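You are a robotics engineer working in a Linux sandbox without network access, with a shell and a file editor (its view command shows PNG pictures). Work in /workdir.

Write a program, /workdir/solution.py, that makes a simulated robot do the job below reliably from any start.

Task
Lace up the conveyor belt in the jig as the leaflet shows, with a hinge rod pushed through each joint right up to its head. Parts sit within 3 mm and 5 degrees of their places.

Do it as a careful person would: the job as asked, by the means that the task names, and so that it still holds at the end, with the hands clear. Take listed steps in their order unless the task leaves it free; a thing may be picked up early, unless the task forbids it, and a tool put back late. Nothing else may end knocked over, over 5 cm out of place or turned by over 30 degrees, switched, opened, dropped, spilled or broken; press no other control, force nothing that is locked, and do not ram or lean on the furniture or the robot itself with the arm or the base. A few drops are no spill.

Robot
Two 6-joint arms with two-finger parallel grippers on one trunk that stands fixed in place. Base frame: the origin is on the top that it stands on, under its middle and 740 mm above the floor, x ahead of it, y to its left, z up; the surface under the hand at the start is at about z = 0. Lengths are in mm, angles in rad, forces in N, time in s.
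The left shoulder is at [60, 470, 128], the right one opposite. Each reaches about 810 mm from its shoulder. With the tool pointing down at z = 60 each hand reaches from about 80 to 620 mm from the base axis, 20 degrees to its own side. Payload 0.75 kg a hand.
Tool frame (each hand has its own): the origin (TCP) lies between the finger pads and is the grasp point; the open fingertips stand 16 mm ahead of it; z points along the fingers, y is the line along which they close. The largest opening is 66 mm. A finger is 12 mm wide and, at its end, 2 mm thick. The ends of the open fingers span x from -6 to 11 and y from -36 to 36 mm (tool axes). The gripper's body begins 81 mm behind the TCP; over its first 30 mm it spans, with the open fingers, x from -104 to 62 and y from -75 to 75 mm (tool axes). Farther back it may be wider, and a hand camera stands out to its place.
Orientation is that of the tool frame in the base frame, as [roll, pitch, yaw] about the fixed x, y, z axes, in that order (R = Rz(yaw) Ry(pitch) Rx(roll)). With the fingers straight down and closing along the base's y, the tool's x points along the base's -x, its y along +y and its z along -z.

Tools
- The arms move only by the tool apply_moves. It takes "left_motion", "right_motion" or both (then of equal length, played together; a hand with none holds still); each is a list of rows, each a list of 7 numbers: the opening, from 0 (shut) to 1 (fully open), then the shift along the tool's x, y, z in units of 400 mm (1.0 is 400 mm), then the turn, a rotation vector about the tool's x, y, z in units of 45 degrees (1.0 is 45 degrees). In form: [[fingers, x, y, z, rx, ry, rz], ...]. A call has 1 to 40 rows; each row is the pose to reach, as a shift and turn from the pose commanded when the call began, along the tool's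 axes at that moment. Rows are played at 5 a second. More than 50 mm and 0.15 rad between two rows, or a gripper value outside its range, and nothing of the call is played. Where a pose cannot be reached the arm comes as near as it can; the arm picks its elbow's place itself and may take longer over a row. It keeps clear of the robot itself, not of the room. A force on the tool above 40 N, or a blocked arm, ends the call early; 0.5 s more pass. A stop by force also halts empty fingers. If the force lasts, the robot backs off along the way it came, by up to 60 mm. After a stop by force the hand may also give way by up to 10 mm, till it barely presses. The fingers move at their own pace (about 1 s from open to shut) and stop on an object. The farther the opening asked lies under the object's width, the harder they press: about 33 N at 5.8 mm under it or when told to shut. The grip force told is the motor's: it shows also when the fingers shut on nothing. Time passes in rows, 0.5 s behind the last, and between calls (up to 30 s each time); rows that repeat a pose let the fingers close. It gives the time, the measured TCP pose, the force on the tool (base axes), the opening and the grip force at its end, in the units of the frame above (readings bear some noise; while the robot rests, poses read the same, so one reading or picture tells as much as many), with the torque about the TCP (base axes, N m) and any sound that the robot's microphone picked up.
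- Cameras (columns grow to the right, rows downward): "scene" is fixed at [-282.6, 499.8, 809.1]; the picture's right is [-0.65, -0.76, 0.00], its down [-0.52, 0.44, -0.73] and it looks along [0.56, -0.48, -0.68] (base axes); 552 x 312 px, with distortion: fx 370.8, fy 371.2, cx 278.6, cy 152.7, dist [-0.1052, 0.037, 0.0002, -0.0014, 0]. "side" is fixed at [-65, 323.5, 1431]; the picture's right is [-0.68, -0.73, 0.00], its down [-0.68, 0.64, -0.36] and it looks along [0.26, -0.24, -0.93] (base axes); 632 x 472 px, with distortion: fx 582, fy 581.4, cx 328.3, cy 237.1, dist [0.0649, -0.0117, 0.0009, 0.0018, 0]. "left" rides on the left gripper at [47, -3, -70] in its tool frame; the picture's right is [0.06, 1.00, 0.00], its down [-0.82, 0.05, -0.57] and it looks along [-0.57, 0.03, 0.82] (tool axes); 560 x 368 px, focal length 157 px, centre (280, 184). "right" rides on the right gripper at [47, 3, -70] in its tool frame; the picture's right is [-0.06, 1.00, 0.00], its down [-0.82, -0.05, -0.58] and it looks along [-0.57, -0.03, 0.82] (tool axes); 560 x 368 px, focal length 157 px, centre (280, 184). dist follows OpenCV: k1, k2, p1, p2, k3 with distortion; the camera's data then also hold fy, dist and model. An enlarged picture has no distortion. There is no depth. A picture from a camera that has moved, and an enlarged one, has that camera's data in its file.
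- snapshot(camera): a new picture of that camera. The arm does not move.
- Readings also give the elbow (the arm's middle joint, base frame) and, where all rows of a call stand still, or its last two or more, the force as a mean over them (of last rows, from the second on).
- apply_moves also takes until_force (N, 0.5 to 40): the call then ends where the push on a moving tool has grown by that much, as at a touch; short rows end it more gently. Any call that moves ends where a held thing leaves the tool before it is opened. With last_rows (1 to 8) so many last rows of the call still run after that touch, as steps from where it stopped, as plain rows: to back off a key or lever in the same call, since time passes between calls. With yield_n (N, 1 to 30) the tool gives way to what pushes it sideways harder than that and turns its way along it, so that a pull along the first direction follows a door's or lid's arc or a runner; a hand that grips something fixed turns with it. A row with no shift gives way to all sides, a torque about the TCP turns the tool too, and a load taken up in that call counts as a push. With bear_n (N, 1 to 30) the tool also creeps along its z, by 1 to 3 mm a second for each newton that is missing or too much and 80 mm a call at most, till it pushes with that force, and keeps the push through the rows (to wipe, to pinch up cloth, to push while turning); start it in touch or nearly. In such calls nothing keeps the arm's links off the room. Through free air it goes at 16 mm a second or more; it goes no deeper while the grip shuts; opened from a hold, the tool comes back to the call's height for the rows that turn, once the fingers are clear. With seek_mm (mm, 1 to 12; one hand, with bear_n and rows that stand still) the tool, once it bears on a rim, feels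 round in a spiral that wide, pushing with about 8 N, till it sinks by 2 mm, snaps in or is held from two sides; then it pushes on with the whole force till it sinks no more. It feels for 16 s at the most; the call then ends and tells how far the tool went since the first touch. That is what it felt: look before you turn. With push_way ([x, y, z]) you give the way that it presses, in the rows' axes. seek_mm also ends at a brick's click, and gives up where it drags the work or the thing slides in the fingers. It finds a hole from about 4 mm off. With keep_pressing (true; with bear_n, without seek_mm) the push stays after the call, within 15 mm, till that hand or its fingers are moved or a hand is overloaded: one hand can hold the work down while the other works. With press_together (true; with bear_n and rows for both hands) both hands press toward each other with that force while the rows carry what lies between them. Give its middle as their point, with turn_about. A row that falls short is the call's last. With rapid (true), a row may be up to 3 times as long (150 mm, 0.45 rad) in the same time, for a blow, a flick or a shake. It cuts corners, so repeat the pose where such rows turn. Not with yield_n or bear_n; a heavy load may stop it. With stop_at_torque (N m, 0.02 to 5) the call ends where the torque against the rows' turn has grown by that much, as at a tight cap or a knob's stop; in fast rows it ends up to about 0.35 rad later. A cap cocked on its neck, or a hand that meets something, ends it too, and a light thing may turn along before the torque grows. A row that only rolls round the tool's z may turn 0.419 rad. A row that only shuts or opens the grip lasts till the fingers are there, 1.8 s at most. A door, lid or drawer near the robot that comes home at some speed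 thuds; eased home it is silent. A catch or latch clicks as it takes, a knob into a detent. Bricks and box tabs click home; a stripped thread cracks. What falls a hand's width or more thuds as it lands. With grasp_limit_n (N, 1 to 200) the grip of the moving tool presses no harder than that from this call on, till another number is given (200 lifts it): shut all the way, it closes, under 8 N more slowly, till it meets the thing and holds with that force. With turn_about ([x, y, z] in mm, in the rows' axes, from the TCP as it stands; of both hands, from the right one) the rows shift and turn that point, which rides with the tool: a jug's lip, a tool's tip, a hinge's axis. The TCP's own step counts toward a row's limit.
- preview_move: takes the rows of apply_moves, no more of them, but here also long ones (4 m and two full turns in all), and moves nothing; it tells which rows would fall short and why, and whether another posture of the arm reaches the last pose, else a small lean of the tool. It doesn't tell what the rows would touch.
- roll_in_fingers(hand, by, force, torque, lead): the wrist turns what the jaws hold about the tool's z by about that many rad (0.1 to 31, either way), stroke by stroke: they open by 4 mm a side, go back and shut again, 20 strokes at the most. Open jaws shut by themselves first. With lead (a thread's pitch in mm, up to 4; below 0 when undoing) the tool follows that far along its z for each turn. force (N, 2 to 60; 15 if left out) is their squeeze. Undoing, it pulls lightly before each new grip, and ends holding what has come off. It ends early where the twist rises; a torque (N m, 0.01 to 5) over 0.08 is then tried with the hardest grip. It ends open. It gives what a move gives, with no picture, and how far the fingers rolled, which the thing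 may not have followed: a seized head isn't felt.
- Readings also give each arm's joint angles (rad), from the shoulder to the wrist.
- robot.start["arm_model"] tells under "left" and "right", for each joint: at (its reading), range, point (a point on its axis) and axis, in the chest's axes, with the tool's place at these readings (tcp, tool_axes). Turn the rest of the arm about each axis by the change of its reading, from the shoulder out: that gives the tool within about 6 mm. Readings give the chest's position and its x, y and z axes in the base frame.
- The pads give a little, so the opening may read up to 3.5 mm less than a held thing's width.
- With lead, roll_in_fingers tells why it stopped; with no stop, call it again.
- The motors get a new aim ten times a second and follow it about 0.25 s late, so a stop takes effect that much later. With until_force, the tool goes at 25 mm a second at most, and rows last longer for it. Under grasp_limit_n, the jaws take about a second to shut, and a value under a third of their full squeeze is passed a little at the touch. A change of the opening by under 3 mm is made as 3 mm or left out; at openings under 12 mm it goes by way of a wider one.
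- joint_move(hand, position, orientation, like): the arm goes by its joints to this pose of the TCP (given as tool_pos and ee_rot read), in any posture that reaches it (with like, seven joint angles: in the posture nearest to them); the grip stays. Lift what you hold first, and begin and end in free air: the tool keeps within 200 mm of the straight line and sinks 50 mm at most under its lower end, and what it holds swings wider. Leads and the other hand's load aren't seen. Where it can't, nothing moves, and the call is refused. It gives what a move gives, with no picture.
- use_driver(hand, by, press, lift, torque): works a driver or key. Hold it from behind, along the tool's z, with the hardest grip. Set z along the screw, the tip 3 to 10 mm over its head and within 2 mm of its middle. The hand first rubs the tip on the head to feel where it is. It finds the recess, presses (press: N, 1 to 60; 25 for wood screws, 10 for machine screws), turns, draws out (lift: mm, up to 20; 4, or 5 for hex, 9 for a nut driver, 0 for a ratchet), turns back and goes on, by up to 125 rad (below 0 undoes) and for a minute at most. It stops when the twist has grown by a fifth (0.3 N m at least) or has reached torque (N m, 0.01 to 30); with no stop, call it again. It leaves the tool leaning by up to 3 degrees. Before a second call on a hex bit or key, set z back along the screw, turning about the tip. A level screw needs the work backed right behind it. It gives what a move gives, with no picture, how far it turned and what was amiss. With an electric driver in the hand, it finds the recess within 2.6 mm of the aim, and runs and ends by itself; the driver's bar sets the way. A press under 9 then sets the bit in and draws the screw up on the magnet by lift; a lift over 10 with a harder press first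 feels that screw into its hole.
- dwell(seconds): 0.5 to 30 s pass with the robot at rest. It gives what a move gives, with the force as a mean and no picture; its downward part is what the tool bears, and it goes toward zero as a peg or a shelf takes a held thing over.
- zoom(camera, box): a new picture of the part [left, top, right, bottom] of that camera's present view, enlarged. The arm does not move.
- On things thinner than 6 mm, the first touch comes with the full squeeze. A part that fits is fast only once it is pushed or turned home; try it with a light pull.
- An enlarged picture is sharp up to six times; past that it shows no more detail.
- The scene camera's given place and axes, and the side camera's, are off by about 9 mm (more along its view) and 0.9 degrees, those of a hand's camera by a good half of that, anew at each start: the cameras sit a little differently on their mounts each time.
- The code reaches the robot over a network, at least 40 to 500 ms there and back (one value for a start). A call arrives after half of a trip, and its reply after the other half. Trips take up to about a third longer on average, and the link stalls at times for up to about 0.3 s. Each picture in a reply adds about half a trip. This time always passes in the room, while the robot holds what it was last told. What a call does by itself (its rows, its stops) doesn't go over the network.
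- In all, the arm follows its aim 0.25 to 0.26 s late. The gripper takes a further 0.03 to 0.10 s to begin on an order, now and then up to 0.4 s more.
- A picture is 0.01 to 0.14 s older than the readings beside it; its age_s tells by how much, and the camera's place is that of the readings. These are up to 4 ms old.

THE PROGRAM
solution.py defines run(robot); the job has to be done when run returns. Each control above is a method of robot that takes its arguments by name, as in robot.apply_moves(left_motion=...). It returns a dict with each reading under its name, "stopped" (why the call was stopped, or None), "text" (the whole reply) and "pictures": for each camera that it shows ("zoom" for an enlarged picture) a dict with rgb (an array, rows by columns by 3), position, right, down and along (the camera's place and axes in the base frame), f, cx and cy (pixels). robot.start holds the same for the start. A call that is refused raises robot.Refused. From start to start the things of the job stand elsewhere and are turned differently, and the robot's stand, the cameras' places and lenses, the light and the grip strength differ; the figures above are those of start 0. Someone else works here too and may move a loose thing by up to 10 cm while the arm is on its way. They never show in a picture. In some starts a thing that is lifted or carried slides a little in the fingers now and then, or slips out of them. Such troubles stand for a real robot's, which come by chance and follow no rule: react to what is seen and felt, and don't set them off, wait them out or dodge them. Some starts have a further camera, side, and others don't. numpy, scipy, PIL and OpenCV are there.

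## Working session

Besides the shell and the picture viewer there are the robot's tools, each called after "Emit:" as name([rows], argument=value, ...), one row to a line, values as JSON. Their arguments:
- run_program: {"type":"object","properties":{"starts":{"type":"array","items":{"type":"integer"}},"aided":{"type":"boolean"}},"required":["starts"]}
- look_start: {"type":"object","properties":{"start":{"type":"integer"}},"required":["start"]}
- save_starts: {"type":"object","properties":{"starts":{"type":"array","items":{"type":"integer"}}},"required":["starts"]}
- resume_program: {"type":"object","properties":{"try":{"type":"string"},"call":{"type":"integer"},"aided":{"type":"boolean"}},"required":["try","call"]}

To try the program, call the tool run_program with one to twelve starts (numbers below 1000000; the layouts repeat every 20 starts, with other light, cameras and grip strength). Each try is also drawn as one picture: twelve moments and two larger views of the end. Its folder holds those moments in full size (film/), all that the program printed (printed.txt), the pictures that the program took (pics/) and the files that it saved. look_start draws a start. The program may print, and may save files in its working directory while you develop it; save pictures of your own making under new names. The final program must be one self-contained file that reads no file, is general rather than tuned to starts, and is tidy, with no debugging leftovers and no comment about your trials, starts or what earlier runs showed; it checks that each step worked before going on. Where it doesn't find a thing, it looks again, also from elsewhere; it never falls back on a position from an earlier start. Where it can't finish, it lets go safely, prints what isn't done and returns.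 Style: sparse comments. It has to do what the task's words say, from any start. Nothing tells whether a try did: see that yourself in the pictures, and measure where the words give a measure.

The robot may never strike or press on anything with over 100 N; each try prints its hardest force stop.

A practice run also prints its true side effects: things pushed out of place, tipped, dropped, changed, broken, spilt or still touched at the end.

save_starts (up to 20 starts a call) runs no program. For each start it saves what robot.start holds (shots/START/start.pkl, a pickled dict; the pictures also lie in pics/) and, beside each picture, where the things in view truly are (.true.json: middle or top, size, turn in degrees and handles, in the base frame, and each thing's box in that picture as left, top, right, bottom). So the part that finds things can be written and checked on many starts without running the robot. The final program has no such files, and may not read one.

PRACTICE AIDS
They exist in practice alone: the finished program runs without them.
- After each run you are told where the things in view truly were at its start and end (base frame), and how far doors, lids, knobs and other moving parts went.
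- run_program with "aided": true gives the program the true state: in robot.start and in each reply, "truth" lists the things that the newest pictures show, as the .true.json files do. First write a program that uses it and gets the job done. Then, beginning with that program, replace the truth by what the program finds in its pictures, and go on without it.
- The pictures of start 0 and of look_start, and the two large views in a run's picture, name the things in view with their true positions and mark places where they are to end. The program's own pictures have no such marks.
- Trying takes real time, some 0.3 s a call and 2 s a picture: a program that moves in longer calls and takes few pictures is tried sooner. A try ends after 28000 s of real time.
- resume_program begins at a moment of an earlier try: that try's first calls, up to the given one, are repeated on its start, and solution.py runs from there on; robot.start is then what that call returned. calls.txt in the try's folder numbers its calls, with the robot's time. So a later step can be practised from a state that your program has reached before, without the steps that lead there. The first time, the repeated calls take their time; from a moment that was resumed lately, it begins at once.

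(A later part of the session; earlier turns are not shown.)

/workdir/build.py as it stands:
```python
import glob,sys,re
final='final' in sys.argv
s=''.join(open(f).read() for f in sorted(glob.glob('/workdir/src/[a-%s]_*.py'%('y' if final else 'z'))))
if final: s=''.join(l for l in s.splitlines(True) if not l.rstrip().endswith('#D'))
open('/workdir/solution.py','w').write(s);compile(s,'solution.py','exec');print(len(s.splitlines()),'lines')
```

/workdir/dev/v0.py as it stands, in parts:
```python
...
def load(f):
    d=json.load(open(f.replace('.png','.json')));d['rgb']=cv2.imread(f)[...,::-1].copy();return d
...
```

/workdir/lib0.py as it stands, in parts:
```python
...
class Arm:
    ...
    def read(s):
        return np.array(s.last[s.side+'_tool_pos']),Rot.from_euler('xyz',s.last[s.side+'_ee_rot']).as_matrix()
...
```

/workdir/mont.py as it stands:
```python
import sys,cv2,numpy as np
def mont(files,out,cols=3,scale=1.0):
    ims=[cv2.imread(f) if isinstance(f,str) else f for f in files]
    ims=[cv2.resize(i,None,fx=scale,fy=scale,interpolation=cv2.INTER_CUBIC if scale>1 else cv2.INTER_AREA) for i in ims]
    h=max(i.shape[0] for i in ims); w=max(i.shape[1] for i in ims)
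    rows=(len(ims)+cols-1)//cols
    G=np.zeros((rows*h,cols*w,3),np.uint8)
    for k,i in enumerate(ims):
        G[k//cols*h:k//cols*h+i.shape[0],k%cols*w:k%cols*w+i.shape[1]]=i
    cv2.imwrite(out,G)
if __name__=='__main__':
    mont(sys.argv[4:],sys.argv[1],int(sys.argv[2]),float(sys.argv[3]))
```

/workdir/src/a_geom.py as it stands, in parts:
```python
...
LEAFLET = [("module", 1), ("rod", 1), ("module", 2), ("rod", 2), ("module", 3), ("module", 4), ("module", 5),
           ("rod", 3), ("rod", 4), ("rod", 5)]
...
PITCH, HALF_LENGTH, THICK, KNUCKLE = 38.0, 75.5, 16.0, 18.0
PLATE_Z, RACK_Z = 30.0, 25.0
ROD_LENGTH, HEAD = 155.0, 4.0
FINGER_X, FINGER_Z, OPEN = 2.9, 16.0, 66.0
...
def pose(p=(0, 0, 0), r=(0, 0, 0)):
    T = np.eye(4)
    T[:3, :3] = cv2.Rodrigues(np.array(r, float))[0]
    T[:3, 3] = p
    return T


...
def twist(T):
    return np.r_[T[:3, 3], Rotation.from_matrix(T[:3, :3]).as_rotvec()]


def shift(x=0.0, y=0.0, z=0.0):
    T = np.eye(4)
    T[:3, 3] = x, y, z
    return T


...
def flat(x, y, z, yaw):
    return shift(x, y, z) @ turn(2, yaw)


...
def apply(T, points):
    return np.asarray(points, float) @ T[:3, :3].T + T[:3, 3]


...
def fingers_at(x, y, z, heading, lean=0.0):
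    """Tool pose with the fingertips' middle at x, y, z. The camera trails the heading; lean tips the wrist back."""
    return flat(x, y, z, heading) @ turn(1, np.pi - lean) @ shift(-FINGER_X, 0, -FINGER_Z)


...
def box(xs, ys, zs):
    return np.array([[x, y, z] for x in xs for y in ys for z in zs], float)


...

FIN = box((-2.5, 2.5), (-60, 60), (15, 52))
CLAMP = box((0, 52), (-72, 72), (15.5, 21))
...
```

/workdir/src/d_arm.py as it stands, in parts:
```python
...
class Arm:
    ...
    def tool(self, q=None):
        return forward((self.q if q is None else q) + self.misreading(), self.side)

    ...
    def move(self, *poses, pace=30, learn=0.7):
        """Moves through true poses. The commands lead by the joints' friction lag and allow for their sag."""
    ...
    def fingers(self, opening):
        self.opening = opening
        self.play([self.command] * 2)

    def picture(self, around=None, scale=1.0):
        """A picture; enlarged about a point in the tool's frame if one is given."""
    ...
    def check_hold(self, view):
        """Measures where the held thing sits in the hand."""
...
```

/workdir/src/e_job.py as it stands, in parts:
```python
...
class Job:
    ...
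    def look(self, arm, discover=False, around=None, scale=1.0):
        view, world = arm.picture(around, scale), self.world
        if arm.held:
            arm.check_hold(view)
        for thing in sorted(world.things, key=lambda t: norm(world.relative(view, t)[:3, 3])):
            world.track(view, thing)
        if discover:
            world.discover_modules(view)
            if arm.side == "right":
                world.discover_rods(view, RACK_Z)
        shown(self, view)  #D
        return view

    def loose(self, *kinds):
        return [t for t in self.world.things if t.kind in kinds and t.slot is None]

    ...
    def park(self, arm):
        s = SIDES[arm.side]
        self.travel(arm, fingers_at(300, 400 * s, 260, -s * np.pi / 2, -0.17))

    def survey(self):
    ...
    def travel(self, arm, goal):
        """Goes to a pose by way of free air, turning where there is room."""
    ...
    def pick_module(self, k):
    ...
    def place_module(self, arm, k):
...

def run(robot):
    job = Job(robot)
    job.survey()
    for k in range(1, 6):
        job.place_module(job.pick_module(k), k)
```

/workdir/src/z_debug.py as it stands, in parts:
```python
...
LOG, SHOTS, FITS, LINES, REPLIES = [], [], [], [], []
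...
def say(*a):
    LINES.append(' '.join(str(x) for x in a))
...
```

```bash
cd /workdir && export OPENBLAS_NUM_THREADS=1 && python - <<'E'
import re
p='src/a_geom.py';s=open(p).read()
s=s.replace("PLATE_Z, RACK_Z = 30.0, 25.0","PLATE_Z, RACK_Z = 28.0, 25.0")
s=s.replace("FIN = box((-2.5, 2.5), (-60, 60), (15, 52))","FIN = np.vstack([box((-2.5, 2.5), (-57.5, 57.5), (15, 50)), box((-1, 1), (-57.5, 57.5), (52,))])")
open(p,'w').write(s)
p='src/e_job.py';s=open(p).read()
s=s[:s.index("\n\ndef run(robot):")]+'''
    # ------------------------------------------------------------ rods

    def bore(self, k):
        """The frame of joint k: at its mouth, with x along it."""
        return self.world.pose(self.belt.get(k - 1, self.world.jig)) @ flat(-PITCH / 2, -HALF_LENGTH, THICK / 2, np.pi / 2)

    def pick_rod(self, k):
        world, arm = self.world, self.arms["right"]
        self.park(self.arms["left"])
        grip = fingers_at(15, 0, -4, 0, np.radians(10))
        rod = min(self.loose("rod"), key=lambda t: norm(apply(world.pose(t), [ROD_LENGTH, 0, 0]) - apply(self.bore(k), [-ROD_LENGTH, 0, 0])))
        arm.opening = 34
        self.travel(arm, shift(z=70) @ world.pose(rod) @ grip)
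        self.look(arm)
        arm.move(shift(z=22) @ world.pose(rod) @ grip, pace=10)
        self.look(arm)
        e = arm.move(world.pose(rod) @ grip, pace=5)
        say('rod pick err', e, 'fingers at', apply(inv(world.pose(rod)) @ arm.tool(), [FINGER_X, 0, FINGER_Z]))  #D
        self.look(arm)
        arm.fingers(0)
        arm.held, arm.hold = rod, inv(arm.tool()) @ world.pose(rod) @ shift(y=apply(inv(world.pose(rod)), arm.tool()[:3, 3])[1])
        world.things.remove(rod)
        arm.move(shift(z=30) @ arm.tool(), pace=8)
        arm.picture(); arm.picture(apply(arm.hold, [100, 0, 0]), 3)
        return arm

    def place_rod(self, arm, k):
        world, rod = self.world, arm.held

        def at(x, y, z):
            return self.bore(k) @ shift(x - ROD_LENGTH, y, z) @ inv(arm.hold)

        def offset():
            return twist(inv(self.bore(k)) @ arm.tool() @ arm.hold @ shift(ROD_LENGTH)) * [1, 1, 1, 57.3, 57.3, 57.3]

        self.travel(arm, at(150, 0, 70))
        self.look(arm)
        say('over', offset())  #D
        arm.move(at(-20, 0, 60), at(-20, 0, 15), pace=20)
        self.look(arm)
        say('hover', offset())  #D
        arm.move(at(-20, 0, 4), at(-14, 0, 0), pace=4)
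        arm.move(at(-8, 0, 0), pace=3)
        say('before', offset())  #D
        self.look(arm)
        self.look(arm, around=apply(arm.hold, [ROD_LENGTH, 0, 0]), scale=3)
        self.look(arm, around=apply(arm.hold, [ROD_LENGTH, 0, 0]), scale=6)
        for x in (-3, 3, 10, 25, 45, 70, 100, 125, 133):
            arm.move(at(x, 0, 0), pace=5, learn=0.3)
            say('in', x, offset(), REPLIES[-1][2]['right_ft_force'])  #D
            if x in (10, 70, 133):
                self.look(arm)
                self.look(arm, around=apply(inv(arm.tool()) @ self.bore(k), [0, 0, 0]), scale=3)
        arm.fingers(22)
        arm.held = None
        push = lambda x, z=0: self.bore(k) @ fingers_at(x - HEAD - 5, 0, z - 4, 0, np.radians(10))
        arm.move(push(-25), pace=6)
        self.look(arm)
        arm.fingers(0)
        for x in (-15, -8, -3, 0, 2, 4, 6):
            e = arm.move(push(x), pace=3, learn=0)
            say('push', x, e, REPLIES[-1][2]['right_ft_force'], REPLIES[-1][2]['text'][-60:])  #D
        self.look(arm)
        arm.move(push(-10), push(-10, 20), pace=6)
        arm.opening = 50
        arm.move(push(25, 50), pace=15)
        self.look(arm)
        self.look(arm, around=apply(inv(arm.tool()) @ self.bore(k), [0, 0, 0]), scale=3)


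def run(robot):
    job = Job(robot)
    job.survey()
    for what, k in LEAFLET[:4]:
        if what == "module":
            job.place_module(job.pick_module(k), k)
        else:
            job.place_rod(job.pick_rod(k), k)
'''
s=s.replace("        if arm.held:\n            arm.check_hold(view)","        if arm.held and arm.held.kind != 'rod':\n            arm.check_hold(view)")
open(p,'w').write(s)
E
python build.py
```

```text
1021 lines
```

Emit:
run_program(starts=[1])

```text
start 1: the program ran to its end; ended at 238 s after 164 calls; force stops 0; side effects: none; picture: runs/014_start1/film.png
truly, at the start (base frame, mm): flight module middle [295.0, 432.0, 26.0], turned -147.0 degrees; hinge rod middle [256.0, -262.0, 25.0], turned -11.0 degrees; flat belt module middle [175.0, 269.0, 8.0], turned 101.0 degrees; hinge rod middle [292.0, -269.0, 25.0], turned 169.0 degrees; flat belt module middle [267.0, 202.0, 8.0], turned -97.0 degrees; hinge rod middle [326.0, -275.0, 25.0], turned 169.0 degrees; flight module middle [450.0, 296.0, 26.0], turned 87.0 degrees; hinge rod middle [361.0, -282.0, 25.0], turned 169.0 degrees; flat belt module middle [357.0, 231.0, 8.0], turned -90.0 degrees; hinge rod middle [395.0, -288.0, 25.0], turned 169.0 degrees; rod rack middle [326.0, -276.0, 13.0], turned -101.0 degrees; probe chart middle [584.0, -855.0, 133.0], turned -90.0 degrees; leaflet middle [568.0, -78.0, 133.0], turned -92.0 degrees
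truly, at the end (base frame, mm): flight module middle [366.0, 6.0, 54.0], turned 89.0 degrees; hinge rod middle [254.0, -262.0, 25.0], turned -11.0 degrees; flat belt module middle [175.0, 269.0, 8.0], turned 101.0 degrees; hinge rod middle [289.0, -268.0, 25.0], turned 169.0 degrees; flat belt module middle [267.0, 202.0, 8.0], turned -97.0 degrees; hinge rod middle [347.0, 3.0, 35.0], turned 180.0 degrees; flight module middle [450.0, 296.0, 26.0], turned 87.0 degrees; hinge rod middle [385.0, -11.0, 36.0], turned -180.0 degrees; flat belt module middle [328.0, 6.0, 36.0], turned -90.0 degrees; hinge rod middle [393.0, -288.0, 25.0], turned 169.0 degrees; leaflet middle [568.0, -78.0, 133.0], turned -92.0 degrees; rod rack middle [323.0, -275.0, 13.0], turned -101.0 degrees
```

```bash
cd /workdir && export OPENBLAS_NUM_THREADS=1 && tail -n +28 runs/014_start1/log.txt | cut -c1-220; ls runs/014_start1/pics | grep png | tr '\n' ' '
```

```text
run [-22.7   0.6   3.3   0.    0.    0. ]
hold 0.76 n 284 [ 0.  0.  0. -0. -0. -0.] w 17.8
  [13] l end0:0.76/136/s0.7 flat:1.00/83/s0.7
seen [-22.9   0.7   3.2  -0.    0.   -0. ]
slide [-17.7   0.8   0.4   0.2   0.1   0.2]
slide [-10.8  -0.3  -0.2  -0.    0.1  -0. ]
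slide [-4.8  0.1 -0.3 -0.1 -0.1 -0. ]
slide [ 1.3 -1.  -0.3 -0.1 -0.2  0. ]
  [14] l flight1:0.87/65/s0.6 end0:1.00/11/s0.7 flat:0.98/131/s0.7 rod:0.97/54/s0.6 rod:0.97/41/s0.3 rod:0.92/24/s0.6
placed True [-0.2 -0.7  0.  -0.1 -0.   0.2]
route [22.]
route [26.9]
  [15] r rod:0.99/79/s0.5 rod:0.98/47/s0.4 rod:0.95/52/s1.0 rod:0.87/34/s0.6 rod:0.80/41/s1.8 flight1:0.94/16/s1.3 end0:0.00/0 end0*:0.00/0
  [16] r rod:0.96/81/s0.9 rod:0.88/38/s0.5 rod:0.96/52/s0.8 rod:0.66/23/s0.4 rod*:0.66/23/s0.4 rod:0.43/19/s1.5 rod*:0.46/21/s2.2 flight1:0.93/18/s1.0 end0:0.00/0 end0*:0.00/0
rod pick err [-0.6 -0.2 -1.9] fingers at [14.7  0.5 -5.9]
  [17] r rod:0.95/82/s0.7 rod:0.86/41/s0.5 rod:0.92/46/s0.4 rod:0.77/22/s1.0 rod:0.44/15/s0.9 rod*:0.54/19/s1.7 flight1:0.95/20/s1.2 end0:0.00/0 end0*:0.00/0
route [0.4]
  [20] r flight1:0.95/39/s0.7 end0:0.94/15/s0.8 flat:0.94/12/s3.0 flight:0.00/0 flight*:0.00/0
over [147.3  -2.5  64.2   0.1   0.8  -0.5]
  [21] r rod:1.00/127/s1.3 rod:0.80/119/s1.2 rod:0.81/126/s0.9 flight1:0.00/0 flight1*:0.00/0 end0:0.00/0 end0*:0.00/0
hover [-18.8  -3.5  19.5  -0.7  -0.4   0.2]
before [-8.6  0.  -0.3  0.3 -0.  -0.1]
  [22] r rod:0.00/0 rod*:0.00/0 rod:0.00/0 rod*:0.00/0 rod:0.00/0 rod*:0.00/0 flight1:0.00/0 flight1*:0.00/0 end0:0.00/0 end0*:0.00/0 flat:0.00/0 flat*:0.00/0
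  [23] r flight1:0.36/4/s2.8 flight1*:0.00/0 end0:0.00/0 end0*:0.00/0 flat:0.00/0 flat*:0.00/0
  [24] r flight1:0.00/0 flight1*:0.00/0 end0:0.00/0 end0*:0.00/0 flat:0.00/0 flat*:0.00/0
in -3 [-1.9  0.7 -1.2 -0.1  0.1 -0.2] [-4.9, -4.0, 0.3]
in 3 [ 3.8 -0.6 -0.3  0.1  0.  -0.2] [-5.3, -5.0, 1.5]
in 10 [ 9.1 -1.5 -0.8 -0.2  0.3 -0.1] [-5.3, -4.8, 0.2]
  [25] r rod:0.00/0 rod*:0.00/0 rod:0.00/0 rod*:0.00/0 rod:0.00/0 rod*:0.00/0 rod:0.00/0 rod*:0.00/0 flight1:0.00/0 flight1*:0.00/0 end0:0.00/0 end0*:0.00/0 flat:0.00/0 flat*:0.00/0
  [26] r flight1:0.00/0 flight1*:0.00/0 end0:0.00/0 end0*:0.00/0 flat:0.00/0 flat*:0.00/0
in 25 [23.7 -0.9 -0.5  0.  -0.1 -0.3] [-5.1, -5.0, 0.4]
in 45 [44.6 -1.   0.1  0.2 -0.  -0.1] [-5.4, -6.6, 0.3]
in 70 [69.3 -0.6 -0.2  0.2 -0.1 -0.2] [-5.5, -5.6, 0.6]
  [27] r flight1:0.00/0 flight1*:0.00/0 end0:0.00/0 end0*:0.00/0 flat:0.00/0 flat*:0.00/0 flight:0.00/0 flight*:0.00/0
  [28] r flight1:0.00/0 flight1*:0.00/0 end0:0.00/0 end0*:0.00/0 flat:0.00/0 flat*:0.00/0 flight:0.00/0 flight*:0.00/0
in 100 [99.  -0.4  0.1 -0.1  0.   0. ] [-5.6, -6.7, 0.3]
in 125 [122.4  -1.2   0.2  -0.2   0.1  -0.1] [-6.8, -7.7, 1.6]
in 133 [127.5  -1.1  -0.9   0.5   0.7   0. ] [-10.2, -14.5, 4.9]
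  [29] r flight1:0.00/0 flight1*:0.00/0 end0:0.00/0 end0*:0.00/0 flat:0.94/9/s0.2 flight:1.00/8/s0.4
  [30] r end0:0.00/0 end0*:0.00/0
  [31] r flight1:0.95/18/s1.6 end0:0.44/4/s0.5 end0*:0.00/0 flat:0.00/0 flat*:0.00/0 flight:0.94/22/s1.5
push -15 [ 0.4 -2.7 -3.3] [4.3, 0.8, -3.1] st axes: [[1.0, 0.0, 0.0], [0.0, 1.0, 0.0], [0.0, 0.0, 1.0]]
push -8 [ 1.  -5.4 -3.1] [-6.9, -8.6, 0.2] st axes: [[1.0, 0.0, 0.0], [0.0, 1.0, 0.0], [0.0, 0.0, 1.0]]
push -3 [ 0.9 -6.6 -3.2] [-6.5, -9.4, -0.1] st axes: [[1.0, 0.0, 0.0], [0.0, 1.0, 0.0], [0.0, 0.0, 1.0]]
push 0 [ 1.  -4.4 -3.2] [-6.4, -9.8, -0.6] st axes: [[1.0, 0.0, 0.0], [0.0, 1.0, 0.0], [0.0, 0.0, 1.0]]
push 2 [ 0.6 -4.6 -3.3] [-6.1, -9.6, 0.3] st axes: [[1.0, 0.0, 0.0], [0.0, 1.0, 0.0], [0.0, 0.0, 1.0]]
push 4 [ 0.6 -6.2 -3.4] [-6.4, -10.1, -0.1] st axes: [[1.0, 0.0, 0.0], [0.0, 1.0, 0.0], [0.0, 0.0, 1.0]]
push 6 [ 0.9 -6.9 -3.4] [-8.3, -11.6, 0.0] st axes: [[1.0, 0.0, 0.0], [0.0, 1.0, 0.0], [0.0, 0.0, 1.0]]
  [32] r flight1:0.22/3/s0.2 flight1*:0.20/2/s0.3 end0:0.00/0 end0*:0.00/0 flat:0.00/0 flat*:0.93/8/s0.2 flight:0.90/14/s0.2
  [33] r flight1:0.96/44/s1.5 end0:0.84/15/s1.0 flat:0.98/16/s1.8 flat:1.00/25/s0.7 flight:0.96/32/s0.4
  [34] r flight1:0.56/25/s3.2 flight1*:0.56/25/s3.2 end0:0.59/11/s1.5 end0*:0.59/11/s1.5
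grip left [357.3 231.5   0. ] [-27.9   9.5  18.7 180.  -15.   -0. ] room 17 slack 71
route [17.9]
route [32.5]
  [35] l flat:0.94/193/s0.8 flat:0.90/60/s0.7 flat:0.94/67/s0.5 flight1:0.95/17/s0.7
  [36] l flat:0.94/266/s0.7 flat:0.91/64/s1.0 flat:0.95/86/s0.8
pick err [-0.   0.1  0.1] [ 0.4 -0.3  0.7] fingers at [-20.6   9.1   4.7]
hold 0.93 n 309 [ 1.2 -0.2 -0.8 -0.4 -0.3 -0.1] w 17.5
  [37] l flat:0.96/53/s0.8
route [-0.8]
hold 0.91 n 302 [ 0.   0.   0.1  0.  -0.   0. ] w 17.5
  [38] l flight1:0.76/119/s0.5 flat:0.97/61/s1.2 rod:1.00/26/s1.6
hover [-31.1   0.4  23.4   0.7  -0.1  -0.1]
hold 0.90 n 301 [ 0.   0.  -0.  -0.  -0.1 -0. ] w 17.5
  [39] l flight1:0.71/93/s0.6 flight1*:0.71/93/s0.6 flat:1.00/50/s0.8 rod:0.98/16/s0.5
low [-31.4  -4.3   8.4  -0.5  -0.3   0.3]
run [-27.9  -1.    3.5  -0.2  -0.1  -0.1]
run [-22.2   0.6   1.    0.2   0.1   0. ]
hold 0.87 n 290 [-0.   0.   0.1 -0.   0.1  0. ] w 17.5
  [40] l flight1:0.70/128/s0.8 flight1*:0.69/126/s0.7 flat:1.00/48/s0.6
seen [-22.2   0.3   0.9   0.1   0.2   0. ]
slide [-17.6  -0.5   0.5   0.2  -0.    0. ]
slide [-12.6  -0.5   0.2   0.2  -0.    0.1]
slide [-5.7  0.1  0.1  0.1  0.   0. ]
slide [ 0.1 -0.   0.   0.1  0.   0.1]
  [41] l flat2:0.84/76/s0.8 flight1:1.00/22/s0.9 end0:1.00/13/s1.4 flat:0.94/71/s1.0 rod:0.91/8/s0.5 rod:0.98/57/s0.8 rod:0.96/42/s0.3
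placed True [-0.4  0.5  0.1 -0.1 -0.1  0.3]
route [51.5]
route [36.]
  [42] r rod:0.96/77/s0.9 rod:0.99/44/s2.4 rod:0.84/36/s0.4 rod:0.91/33/s0.6 flat2:1.00/13/s1.4 flight1:0.95/8/s0.7 end0:0.00/0 end0*:0.00/0
  [43] r rod:0.97/82/s0.3 rod:0.87/39/s0.6 rod:0.61/22/s2.1 rod*:0.64/23/s2.3 rod:1.00/31/s0.3 flat2:1.00/11/s0.8 flight1:0.88/12/s0.5 end0:0.00/0 end0*:0.00/0
rod pick err [ 0.4 -0.5 -1. ] fingers at [14.5 -0.4 -5. ]
  [44] r rod:0.97/83/s0.3 rod:0.84/37/s0.4 rod:0.60/18/s1.1 rod*:0.51/15/s1.5 rod:0.97/26/s0.2 flat2:1.00/11/s0.7 flight1:1.00/14/s0.6 end0:0.00/0 end0*:0.00/0
route [8.5]
  [47] r flat2:0.98/40/s1.0 flight1:1.00/14/s1.0 end0:0.82/14/s0.4
over [151.2   3.3  63.2   0.4   0.7   0.4]
  [48] r rod:1.00/140/s0.7 flight1:0.78/13/s0.3 flat2:0.00/0 flat2*:0.00/0 end0:0.00/0 end0*:0.00/0
hover [-20.1  -2.3  18.1  -0.7  -0.5   0.1]
before [-8.6 -0.1 -1.2  0.2  0.1 -0.3]
  [49] r rod:0.00/0 rod*:0.00/0 flat2:0.00/0 flat2*:0.00/0 flight1:1.00/19/s0.7 end0:0.00/0 end0*:0.00/0
  [50] r flat2:0.00/0 flat2*:0.00/0 flight1:0.53/12/s0.8 flight1*:0.53/12/s0.8 end0:0.00/0 end0*:0.00/0
  [51] r flat2:0.00/0 flat2*:0.00/0 flight1:0.40/3/s0.1 flight1*:0.00/0 end0:0.00/0 end0*:0.00/0
in -3 [-3.6  0.6  0.1 -0.1 -0.1  0.1] [-4.9, -3.3, 0.0]
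in 3 [ 1.3 -0.3  0.3 -0.  -0.   0.1] [-5.9, -6.1, 0.6]
in 10 [ 1.2 -2.7 -4.2  0.2  0.8 -0.1] [-6.1, -10.8, 0.7]
  [52] r rod:0.00/0 rod*:0.00/0 rod:0.00/0 rod*:0.00/0 rod:0.00/0 rod*:0.00/0 flight1:0.89/21/s0.5 flat2:0.00/0 flat2*:0.00/0 end0:0.00/0 end0*:0.00/0
  [53] r flight1:0.42/11/s0.7 flight1*:0.25/6/s3.0 flat2:0.00/0 flat2*:0.00/0 end0:0.00/0 end0*:0.00/0
in 25 [25.5  0.3 -0.4  0.2 -0.1 -0.2] [-4.4, -5.6, -1.5]
in 45 [46.6  0.9  0.6  0.  -0.2 -0.1] [-5.0, -6.0, -0.7]
in 70 [71.1  0.8  0.2  0.1  0.1  0.1] [-4.4, -6.5, 0.4]
  [54] r rod:0.00/0 rod*:0.00/0 rod:0.00/0 rod*:0.00/0 flat2:0.00/0 flat2*:0.00/0 flight1:0.84/14/s0.8
  [55] r flat2:0.00/0 flat2*:0.00/0 flight1:0.00/0 flight1*:0.00/0
in 100 [100.7   0.4   1.   -0.2  -0.1   0.1] [-5.2, -7.3, 0.5]
in 125 [125.8   0.9  -0.1  -0.1  -0.    0.1] [-5.0, -6.5, -0.1]
in 133 [133.8   0.8   0.1  -0.1  -0.    0.1] [-5.4, -6.6, -0.1]
  [56] r flat2:0.83/9/s0.6 flight1:1.00/11/s0.4
  [57] r
  [58] r flat2:0.00/0 flat2*:0.00/0 flight1:0.82/20/s1.5 end0:0.00/0 end0*:0.00/0 flat:0.00/0 flat*:0.00/0 flight:0.00/0 flight*:0.93/8/s1.1
push -15 [-0.1 -0.4  1.5] [-4.8, -6.3, 0.0] st axes: [[1.0, 0.0, 0.0], [0.0, 1.0, 0.0], [0.0, 0.0, 1.0]]
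push -8 [ 0.5 -0.9  1.3] [-5.1, -6.9, 0.0] st axes: [[1.0, 0.0, 0.0], [0.0, 1.0, 0.0], [0.0, 0.0, 1.0]]
push -3 [-0.1 -0.9  1. ] [-4.6, -6.6, -0.1] st axes: [[1.0, 0.0, 0.0], [0.0, 1.0, 0.0], [0.0, 0.0, 1.0]]
push 0 [ 0.1 -1.8  1.2] [-5.2, -6.9, 0.3] st axes: [[1.0, 0.0, 0.0], [0.0, 1.0, 0.0], [0.0, 0.0, 1.0]]
push 2 [ 0.4 -0.4  1.5] [-3.3, -5.8, 0.2] st axes: [[1.0, 0.0, 0.0], [0.0, 1.0, 0.0], [0.0, 0.0, 1.0]]
push 4 [-0.1 -1.5  0.8] [-4.6, -7.6, -0.3] st axes: [[1.0, 0.0, 0.0], [0.0, 1.0, 0.0], [0.0, 0.0, 1.0]]
push 6 [ 0.9 -3.5  1. ] [-5.4, -9.3, -0.1] st axes: [[1.0, 0.0, 0.0], [0.0, 1.0, 0.0], [0.0, 0.0, 1.0]]
  [59] r flat2:1.00/14/s1.5
  [60] r flat2:0.98/45/s1.3 flight1:0.72/18/s1.1 flight1*:0.76/19/s1.1 end0:0.80/15/s1.8 flat:0.96/20/s1.1 flight:0.95/35/s0.3
  [61] r flat2:0.75/31/s0.9 flight1:0.61/10/s3.5 flight1*:0.11/2/s0.9 end0:0.64/13/s1.4 end0*:0.69/14/s1.4
000_left.png 000_right.png 000_scene.png 000_side.png 002_zoom.png 004_zoom.png 007_right.png 009_right.png 013_left.png 016_left.png 019_left.png 023_left.png 025_left.png 030_left.png 034_left.png 036_left.png 040_left.png 048_left.png 052_right.png 055_right.png 057_right.png 061_right.png 062_zoom.png 064_right.png 067_right.png 070_right.png 071_zoom.png 072_zoom.png 077_right.png 078_zoom.png 083_right.png 084_zoom.png 089_right.png 090_zoom.png 094_right.png 104_right.png 108_right.png 109_zoom.png 113_left.png 115_left.png 119_left.png 122_left.png 124_left.png 127_left.png 135_left.png 139_right.png 141_right.png 143_right.png 147_right.png 148_zoom.png 150_right.png 152_right.png 156_right.png 157_zoom.png 158_zoom.png 162_right.png 163_zoom.png 168_right.png 169_zoom.png 173_right.png 174_zoom.png 178_right.png 187_right.png 191_right.png 192_zoom.png 
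```

```bash
cd /workdir/runs/014_start1/pics && export OPENBLAS_NUM_THREADS=1 && python ../../../mont.py ../../../pics/m1.png 3 1.1 055_right.png 061_right.png 062_zoom.png 064_right.png 070_right.png 071_zoom.png 072_zoom.png 078_zoom.png 084_zoom.png 089_right.png 094_right.png 104_right.png && echo ok
```

```text
ok
```

View /workdir/pics/m1.png

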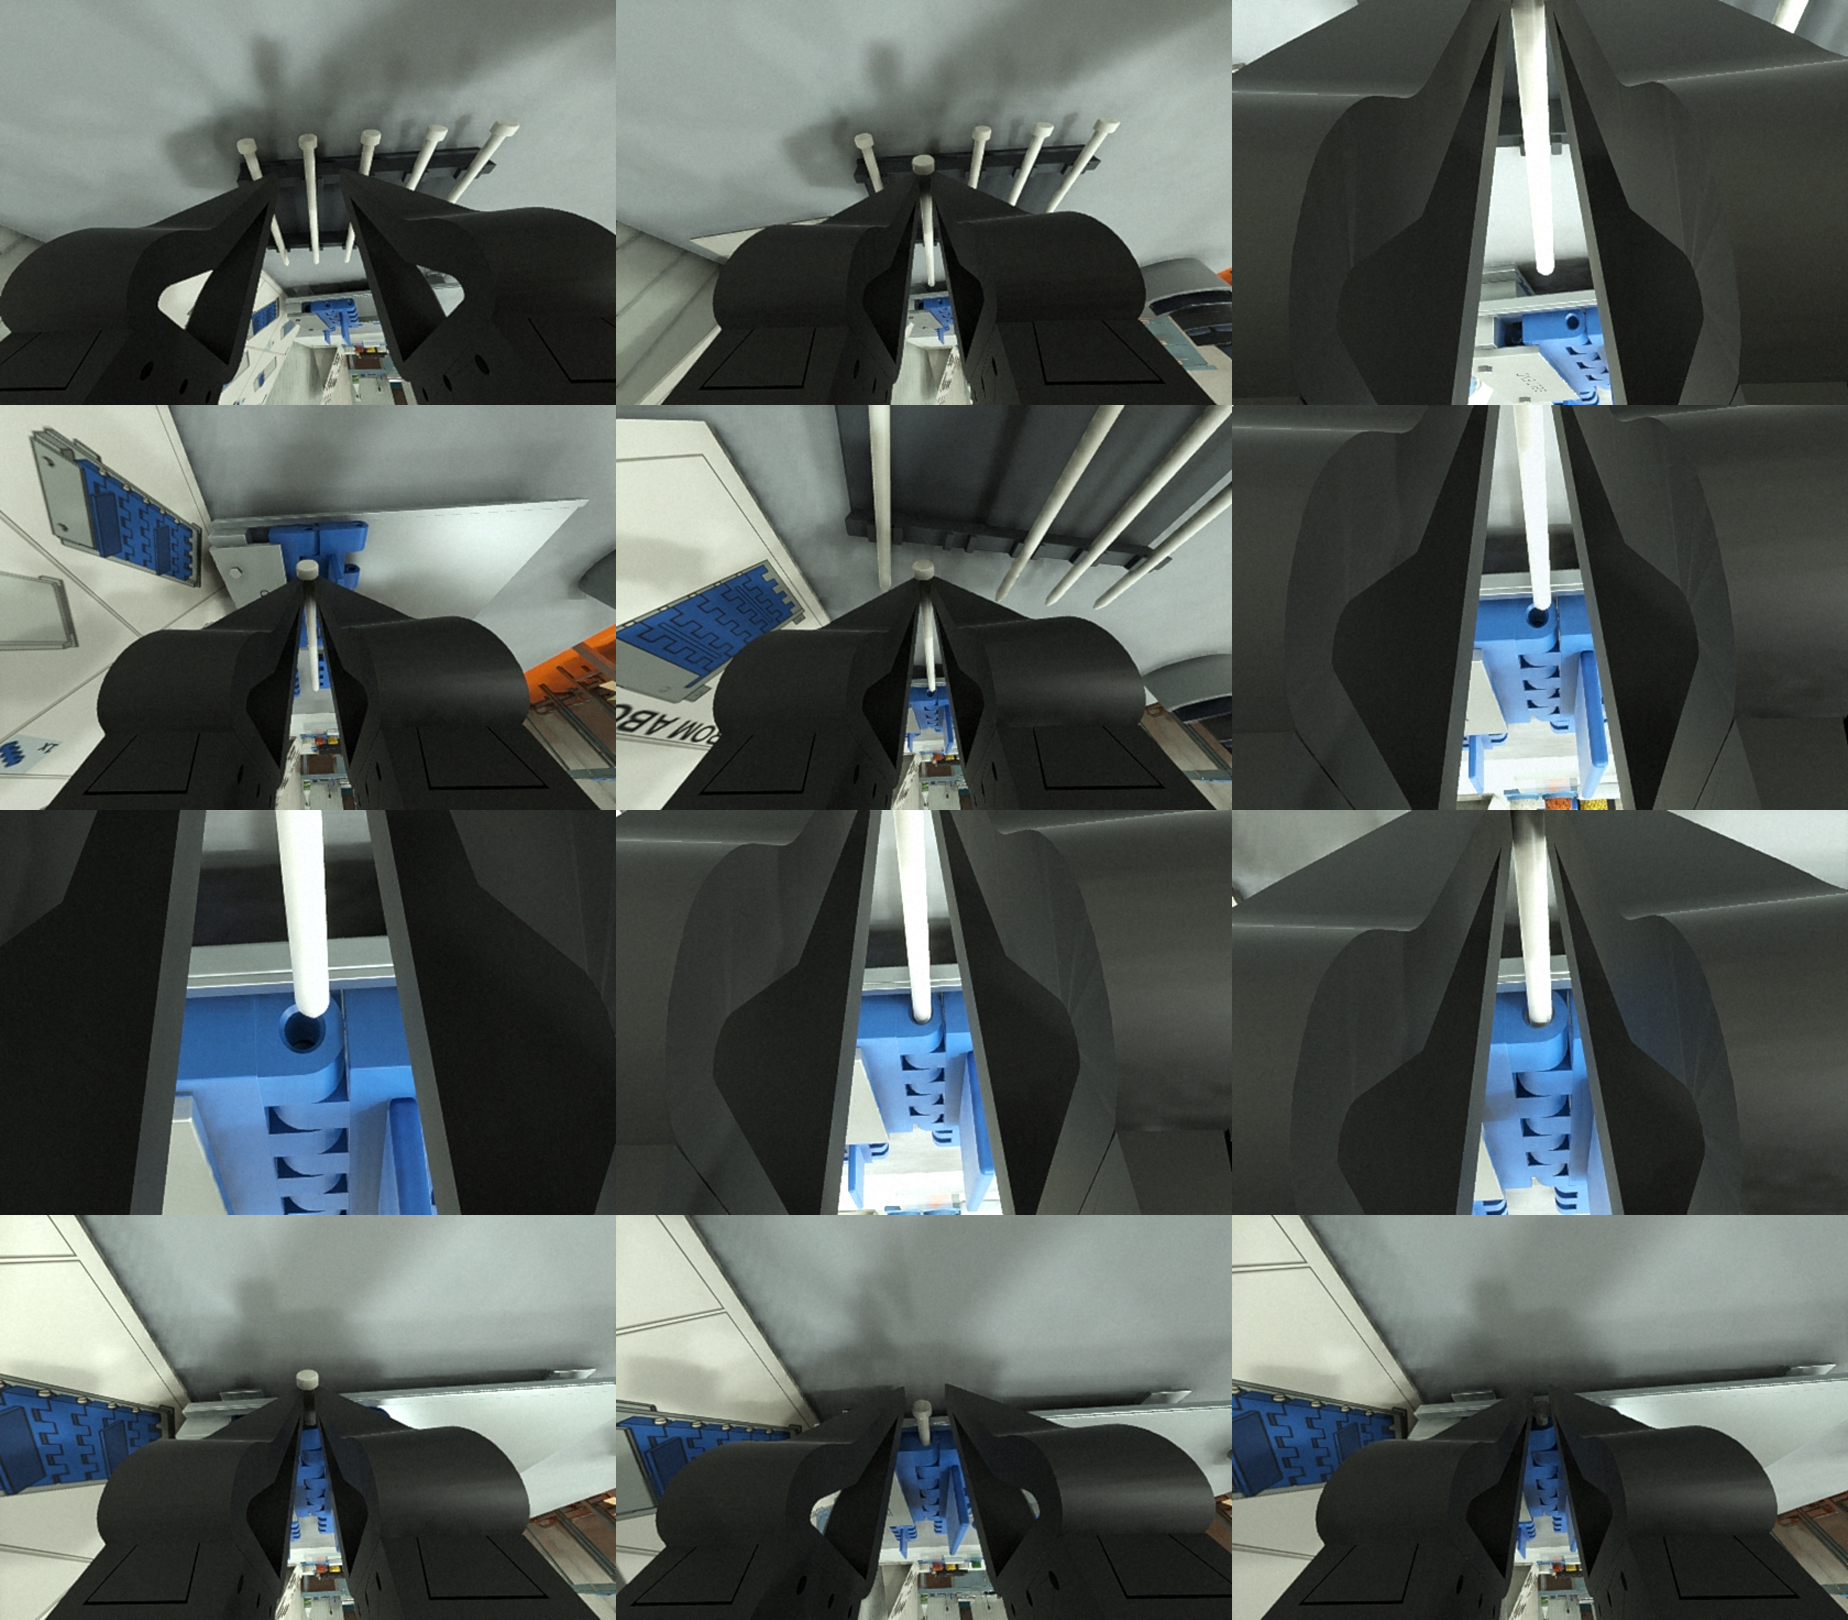

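```bash
cd /workdir/runs/014_start1/pics && export OPENBLAS_NUM_THREADS=1 && python - <<'E'
import cv2,sys,pickle,numpy as np
sys.path.insert(0,'/workdir')
from mont import mont
def crop(f): return cv2.resize(cv2.imread(f)[120:240,190:370],None,fx=3.1,fy=3.07,interpolation=cv2.INTER_CUBIC)
g=lambda i:(255*(i/255.)**0.6).astype(np.uint8)
mont([g(crop('089_right.png')),g(crop('094_right.png')),g(crop('104_right.png')),g(crop('173_right.png')),g(crop('178_right.png')),g(crop('187_right.png')),'090_zoom.png','109_zoom.png','192_zoom.png'],'/workdir/pics/m1.png',3,1.0)
R,L=pickle.load(open('../rec.pkl','rb'))
for i in list(range(85,106))+list(range(171,189)):
    n,kw,r=R[i]
    if n=='apply_moves': print(i,r['right_tool_pos'],r['right_ft_force'],r['right_grip_width'],r['right_grasp_force'],r.get('sound'), [l for l in r['text'].split('\n') if 'sound' in l.lower() or 'click' in l.lower()])
print(R[103][2]['text'][:700], R[103][2].keys())
E
```

```text
85 [386.3, -83.9, 46.0] [-8.3, -11.6, 0.0] 8.6 26.1 None []
87 [385.5, -92.2, 48.7] [8.9, 10.2, -22.7] 8.6 25.8 None []
88 [385.1, -59.7, 108.6] [-4.3, -7.5, -1.8] 50.2 0.1 None []
91 [292.9, -393.4, 281.3] [3.1, 3.0, 3.6] 50.2 0.2 None []
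92 [292.6, -394.2, 281.2] [2.8, 1.2, 1.0] 50.2 0.1 None []
94 [292.5, -394.3, 281.1] [1.0, 0.4, 2.3] 50.2 0.0 None []
96 [292.4, -394.3, 281.0] [2.0, 0.8, 1.3] 50.2 0.1 None []
97 [292.4, -394.4, 281.0] [2.4, 1.4, 1.0] 50.2 0.0 None []
98 [292.3, -394.4, 281.0] [1.3, 1.3, 1.9] 50.2 0.0 None []
100 [292.2, -394.6, 280.9] [0.9, 0.3, 0.3] 50.2 0.1 None []
102 [292.2, -394.6, 280.9] [1.4, 1.4, 0.8] 50.2 0.1 None []
104 [292.2, -394.7, 280.9] [1.7, 1.4, 1.3] 50.2 0.0 None []
105 [292.1, -394.7, 280.9] [-0.3, 0.9, 0.3] 50.2 0.1 None []Traceback (most recent call last):
  File "<stdin>", line 9, in <module>
IndexError: list index out of range
```

```bash
cd /workdir/runs/014_start1/pics && export OPENBLAS_NUM_THREADS=1 && python - <<'E'
import cv2,sys,pickle,numpy as np
R,L=pickle.load(open('../rec.pkl','rb'))
for i in list(range(66,88))+list(range(143,162)):
    n,kw,r=R[i]
    if n=='apply_moves': print(i,r['right_tool_pos'],r['right_ft_force'],r['right_grip_width'],r['right_grasp_force'])
    else: print(i,n)
print(R[85][2]['text'][:900], R[85][2].keys())
E
```

```text
66 [386.4, -166.1, 45.6] [-5.4, -6.6, 0.3] 4.6 25.6
67 [385.9, -141.6, 45.2] [-5.5, -5.6, 0.6] 4.6 25.5
68 snapshot
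69 zoom
70 [386.7, -112.1, 45.9] [-5.6, -6.7, 0.3] 4.6 26.0
71 [387.3, -88.9, 46.2] [-6.8, -7.7, 1.6] 4.6 25.5
72 [387.6, -83.7, 46.5] [-10.2, -14.5, 4.9] 4.6 26.3
73 snapshot
74 zoom
75 [383.0, -83.4, 45.4] [-6.7, -11.4, 8.2] 20.5 0.0
76 [385.6, -100.9, 44.6] [6.7, 6.9, -2.1] 21.8 0.1
77 snapshot
78 [385.8, -101.7, 44.5] [6.6, 7.2, 0.4] 8.6 26.2
79 [385.6, -100.7, 45.9] [4.3, 0.8, -3.1] 8.6 25.7
80 [386.3, -96.4, 46.2] [-6.9, -8.6, 0.2] 8.6 26.1
81 [386.2, -92.6, 46.1] [-6.5, -9.4, -0.1] 8.6 26.2
82 [386.4, -87.4, 46.1] [-6.4, -9.8, -0.6] 8.6 25.9
83 [386.0, -85.6, 46.0] [-6.1, -9.6, 0.3] 8.6 25.8
84 [386.0, -85.2, 46.0] [-6.4, -10.1, -0.1] 8.6 26.0
85 [386.3, -83.9, 46.0] [-8.3, -11.6, 0.0] 8.6 26.1
86 snapshot
87 [385.5, -92.2, 48.7] [8.9, 10.2, -22.7] 8.6 25.8
143 zoom
144 [347.0, -112.0, 48.3] [-5.2, -7.3, 0.5] 4.6 25.9
145 [346.5, -87.0, 47.5] [-5.0, -6.5, -0.1] 4.6 26.2
146 [347.0, -79.0, 47.7] [-5.4, -6.6, -0.1] 4.6 25.6
147 snapshot
148 zoom
149 [346.1, -79.2, 47.8] [-4.8, -6.0, 0.7] 21.8 0.0
150 [346.4, -103.8, 47.1] [5.8, 7.4, -0.7] 21.8 0.1
151 snapshot
152 [346.0, -103.9, 47.2] [5.0, 6.8, -2.4] 0.0 20.6
153 [346.9, -99.0, 51.5] [-4.8, -6.3, 0.0] 0.0 20.5
154 [347.6, -92.5, 51.3] [-5.1, -6.9, 0.0] 0.0 20.9
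155 [347.1, -87.5, 51.1] [-4.6, -6.6, -0.1] 0.0 19.7
156 [347.3, -85.4, 51.3] [-5.2, -6.9, 0.3] 0.0 20.5
157 [347.7, -82.0, 51.6] [-3.3, -5.8, 0.2] 0.0 20.0
158 [347.2, -81.1, 50.9] [-4.6, -7.6, -0.3] 0.0 19.9
159 [348.2, -81.1, 51.1] [-5.4, -9.3, -0.1] 0.0 20.1
160 snapshot
161 [348.4, -92.4, 70.4] [0.0, 0.5, -4.5] 0.0 20.4
time_s: 131.7
left_tool_pos: [298.4, 393.6, 281.5]
left_ee_rot: [3.1, -0.132, 1.581]
left_ft_force: [1.0, 0.0, -0.9]
left_moment: [0.02, 0.0, -0.04]
left_grip_width: 29.7
left_grasp_force: 0.1
left_joint angles: [0.421, -0.339, 0.0, 1.747, -0.141, 1.749, -1.168]
left_elbow: [19.9, 488.0, 430.9]
right_tool_pos: [386.3, -83.9, 46.0]
right_ee_rot: [3.094, 0.176, -1.646]
right_ft_force: [-8.3, -11.6, 0.0]
right_moment: [0.14, -0.03, 0.12]
right_grip_width: 8.6
right_grasp_force: 26.1
right_joint angles: [0.812, 0.539, 0.0, 1.415, 0.168, 1.086, -0.759]
right_elbow: [201.0, -321.0, 355.2]
right joints allow a turn about the tool's z of: [3.665, -2.269]
chest position: [-0.0, 0.2, 128.0]
chest axes: [[1.0, 0.0, 0.0], [0.0, 1.0, 0.0], [0.0, 0.0, 1.0]] dict_keys(['stopped', 'text', 'time_s', 'left_tool_pos', 'left_ee_rot', 'left_ft_force', 'left_moment', 'left_grip_width', 'left_grasp_force', 'left_joint angles', 'left_elbow', 'right_tool_pos', 'right_ee_rot', 'right_ft_force', 'right_moment', 'right_grip_width', 'right_grasp_force', 'right_joint angles', 'right_elbow', "right joints allow a turn about the tool's z of", 'chest position', 'chest axes', 'pictures'])
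```

View /workdir/pics/m1.png

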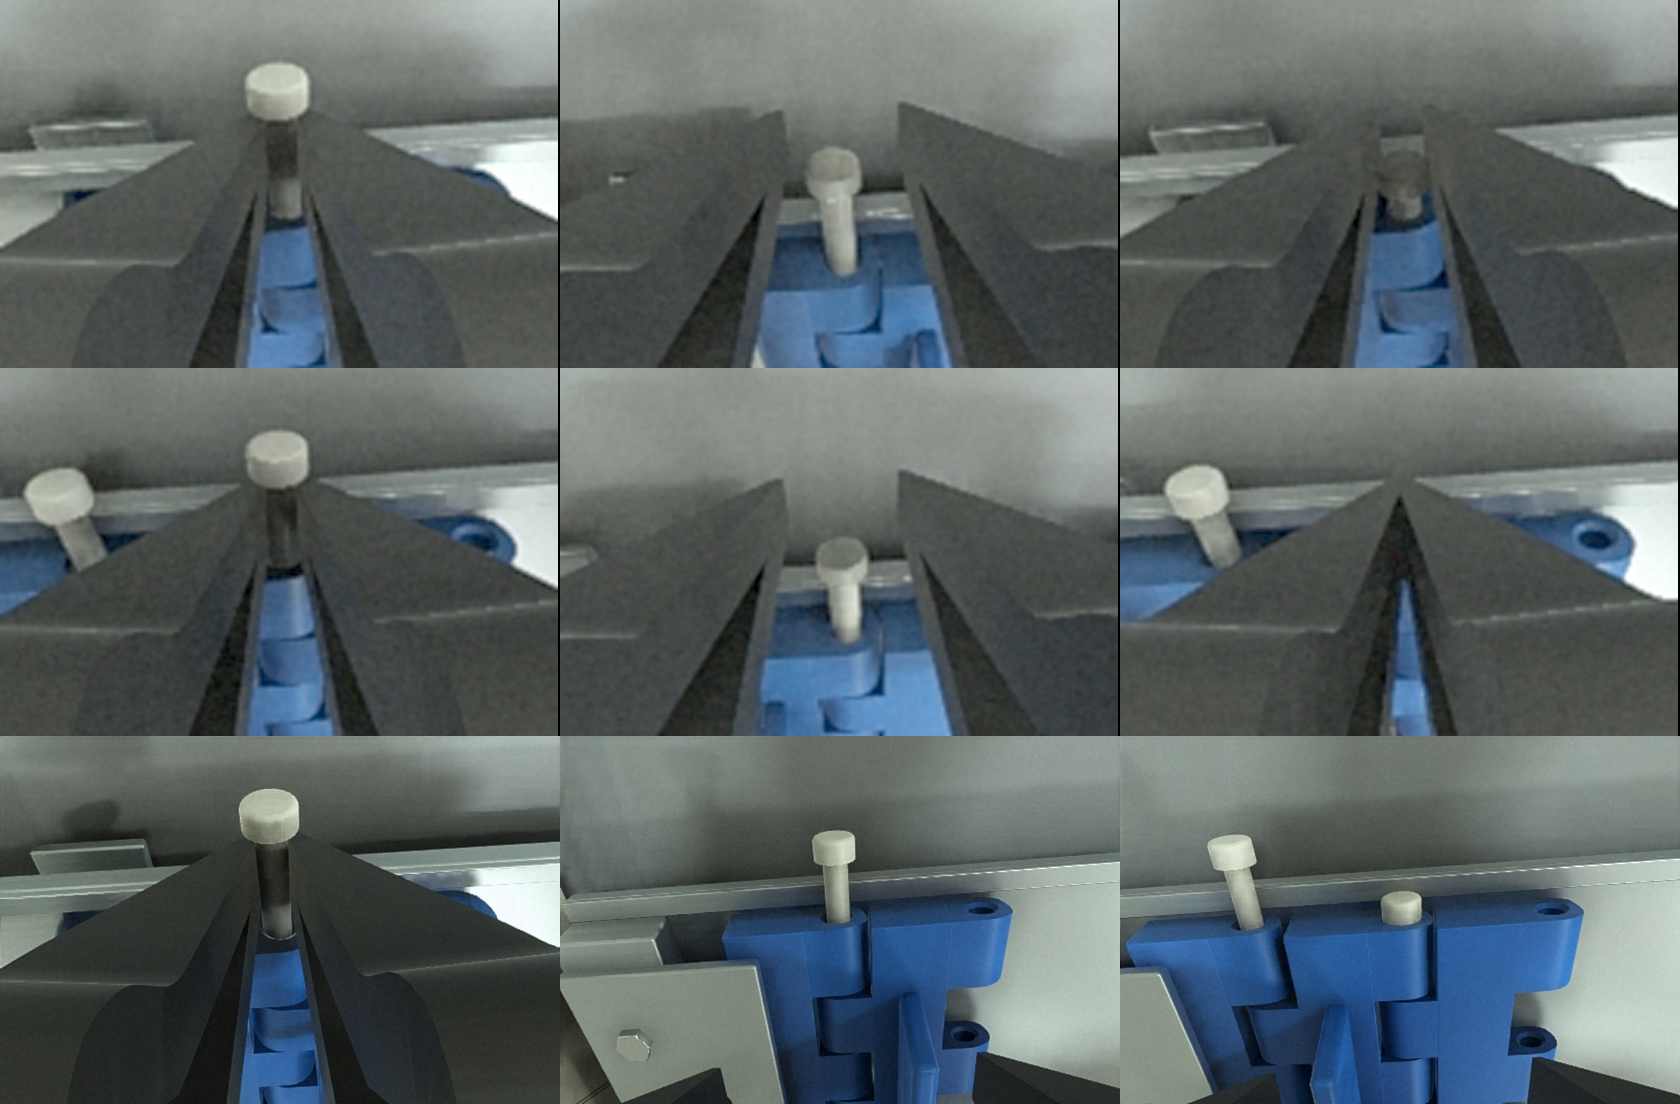

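```bash
cd /workdir && export OPENBLAS_NUM_THREADS=1
python - <<'E'
import cv2,sys
sys.path.insert(0,'/workdir')
from mont import mont
d='runs/014_start1/pics/'
def crop(f,x,y,k=5): return cv2.resize(cv2.imread(d+f)[y:y+110,x:x+130],None,fx=k,fy=k,interpolation=cv2.INTER_CUBIC)
mont([crop('109_zoom.png',210,85),crop('192_zoom.png',215,115),crop('072_zoom.png',210,130),d+'162_right.png',d+'163_zoom.png',d+'158_zoom.png'],'pics/m1.png',3,1.0)
E
echo ok
```

```text
ok
```

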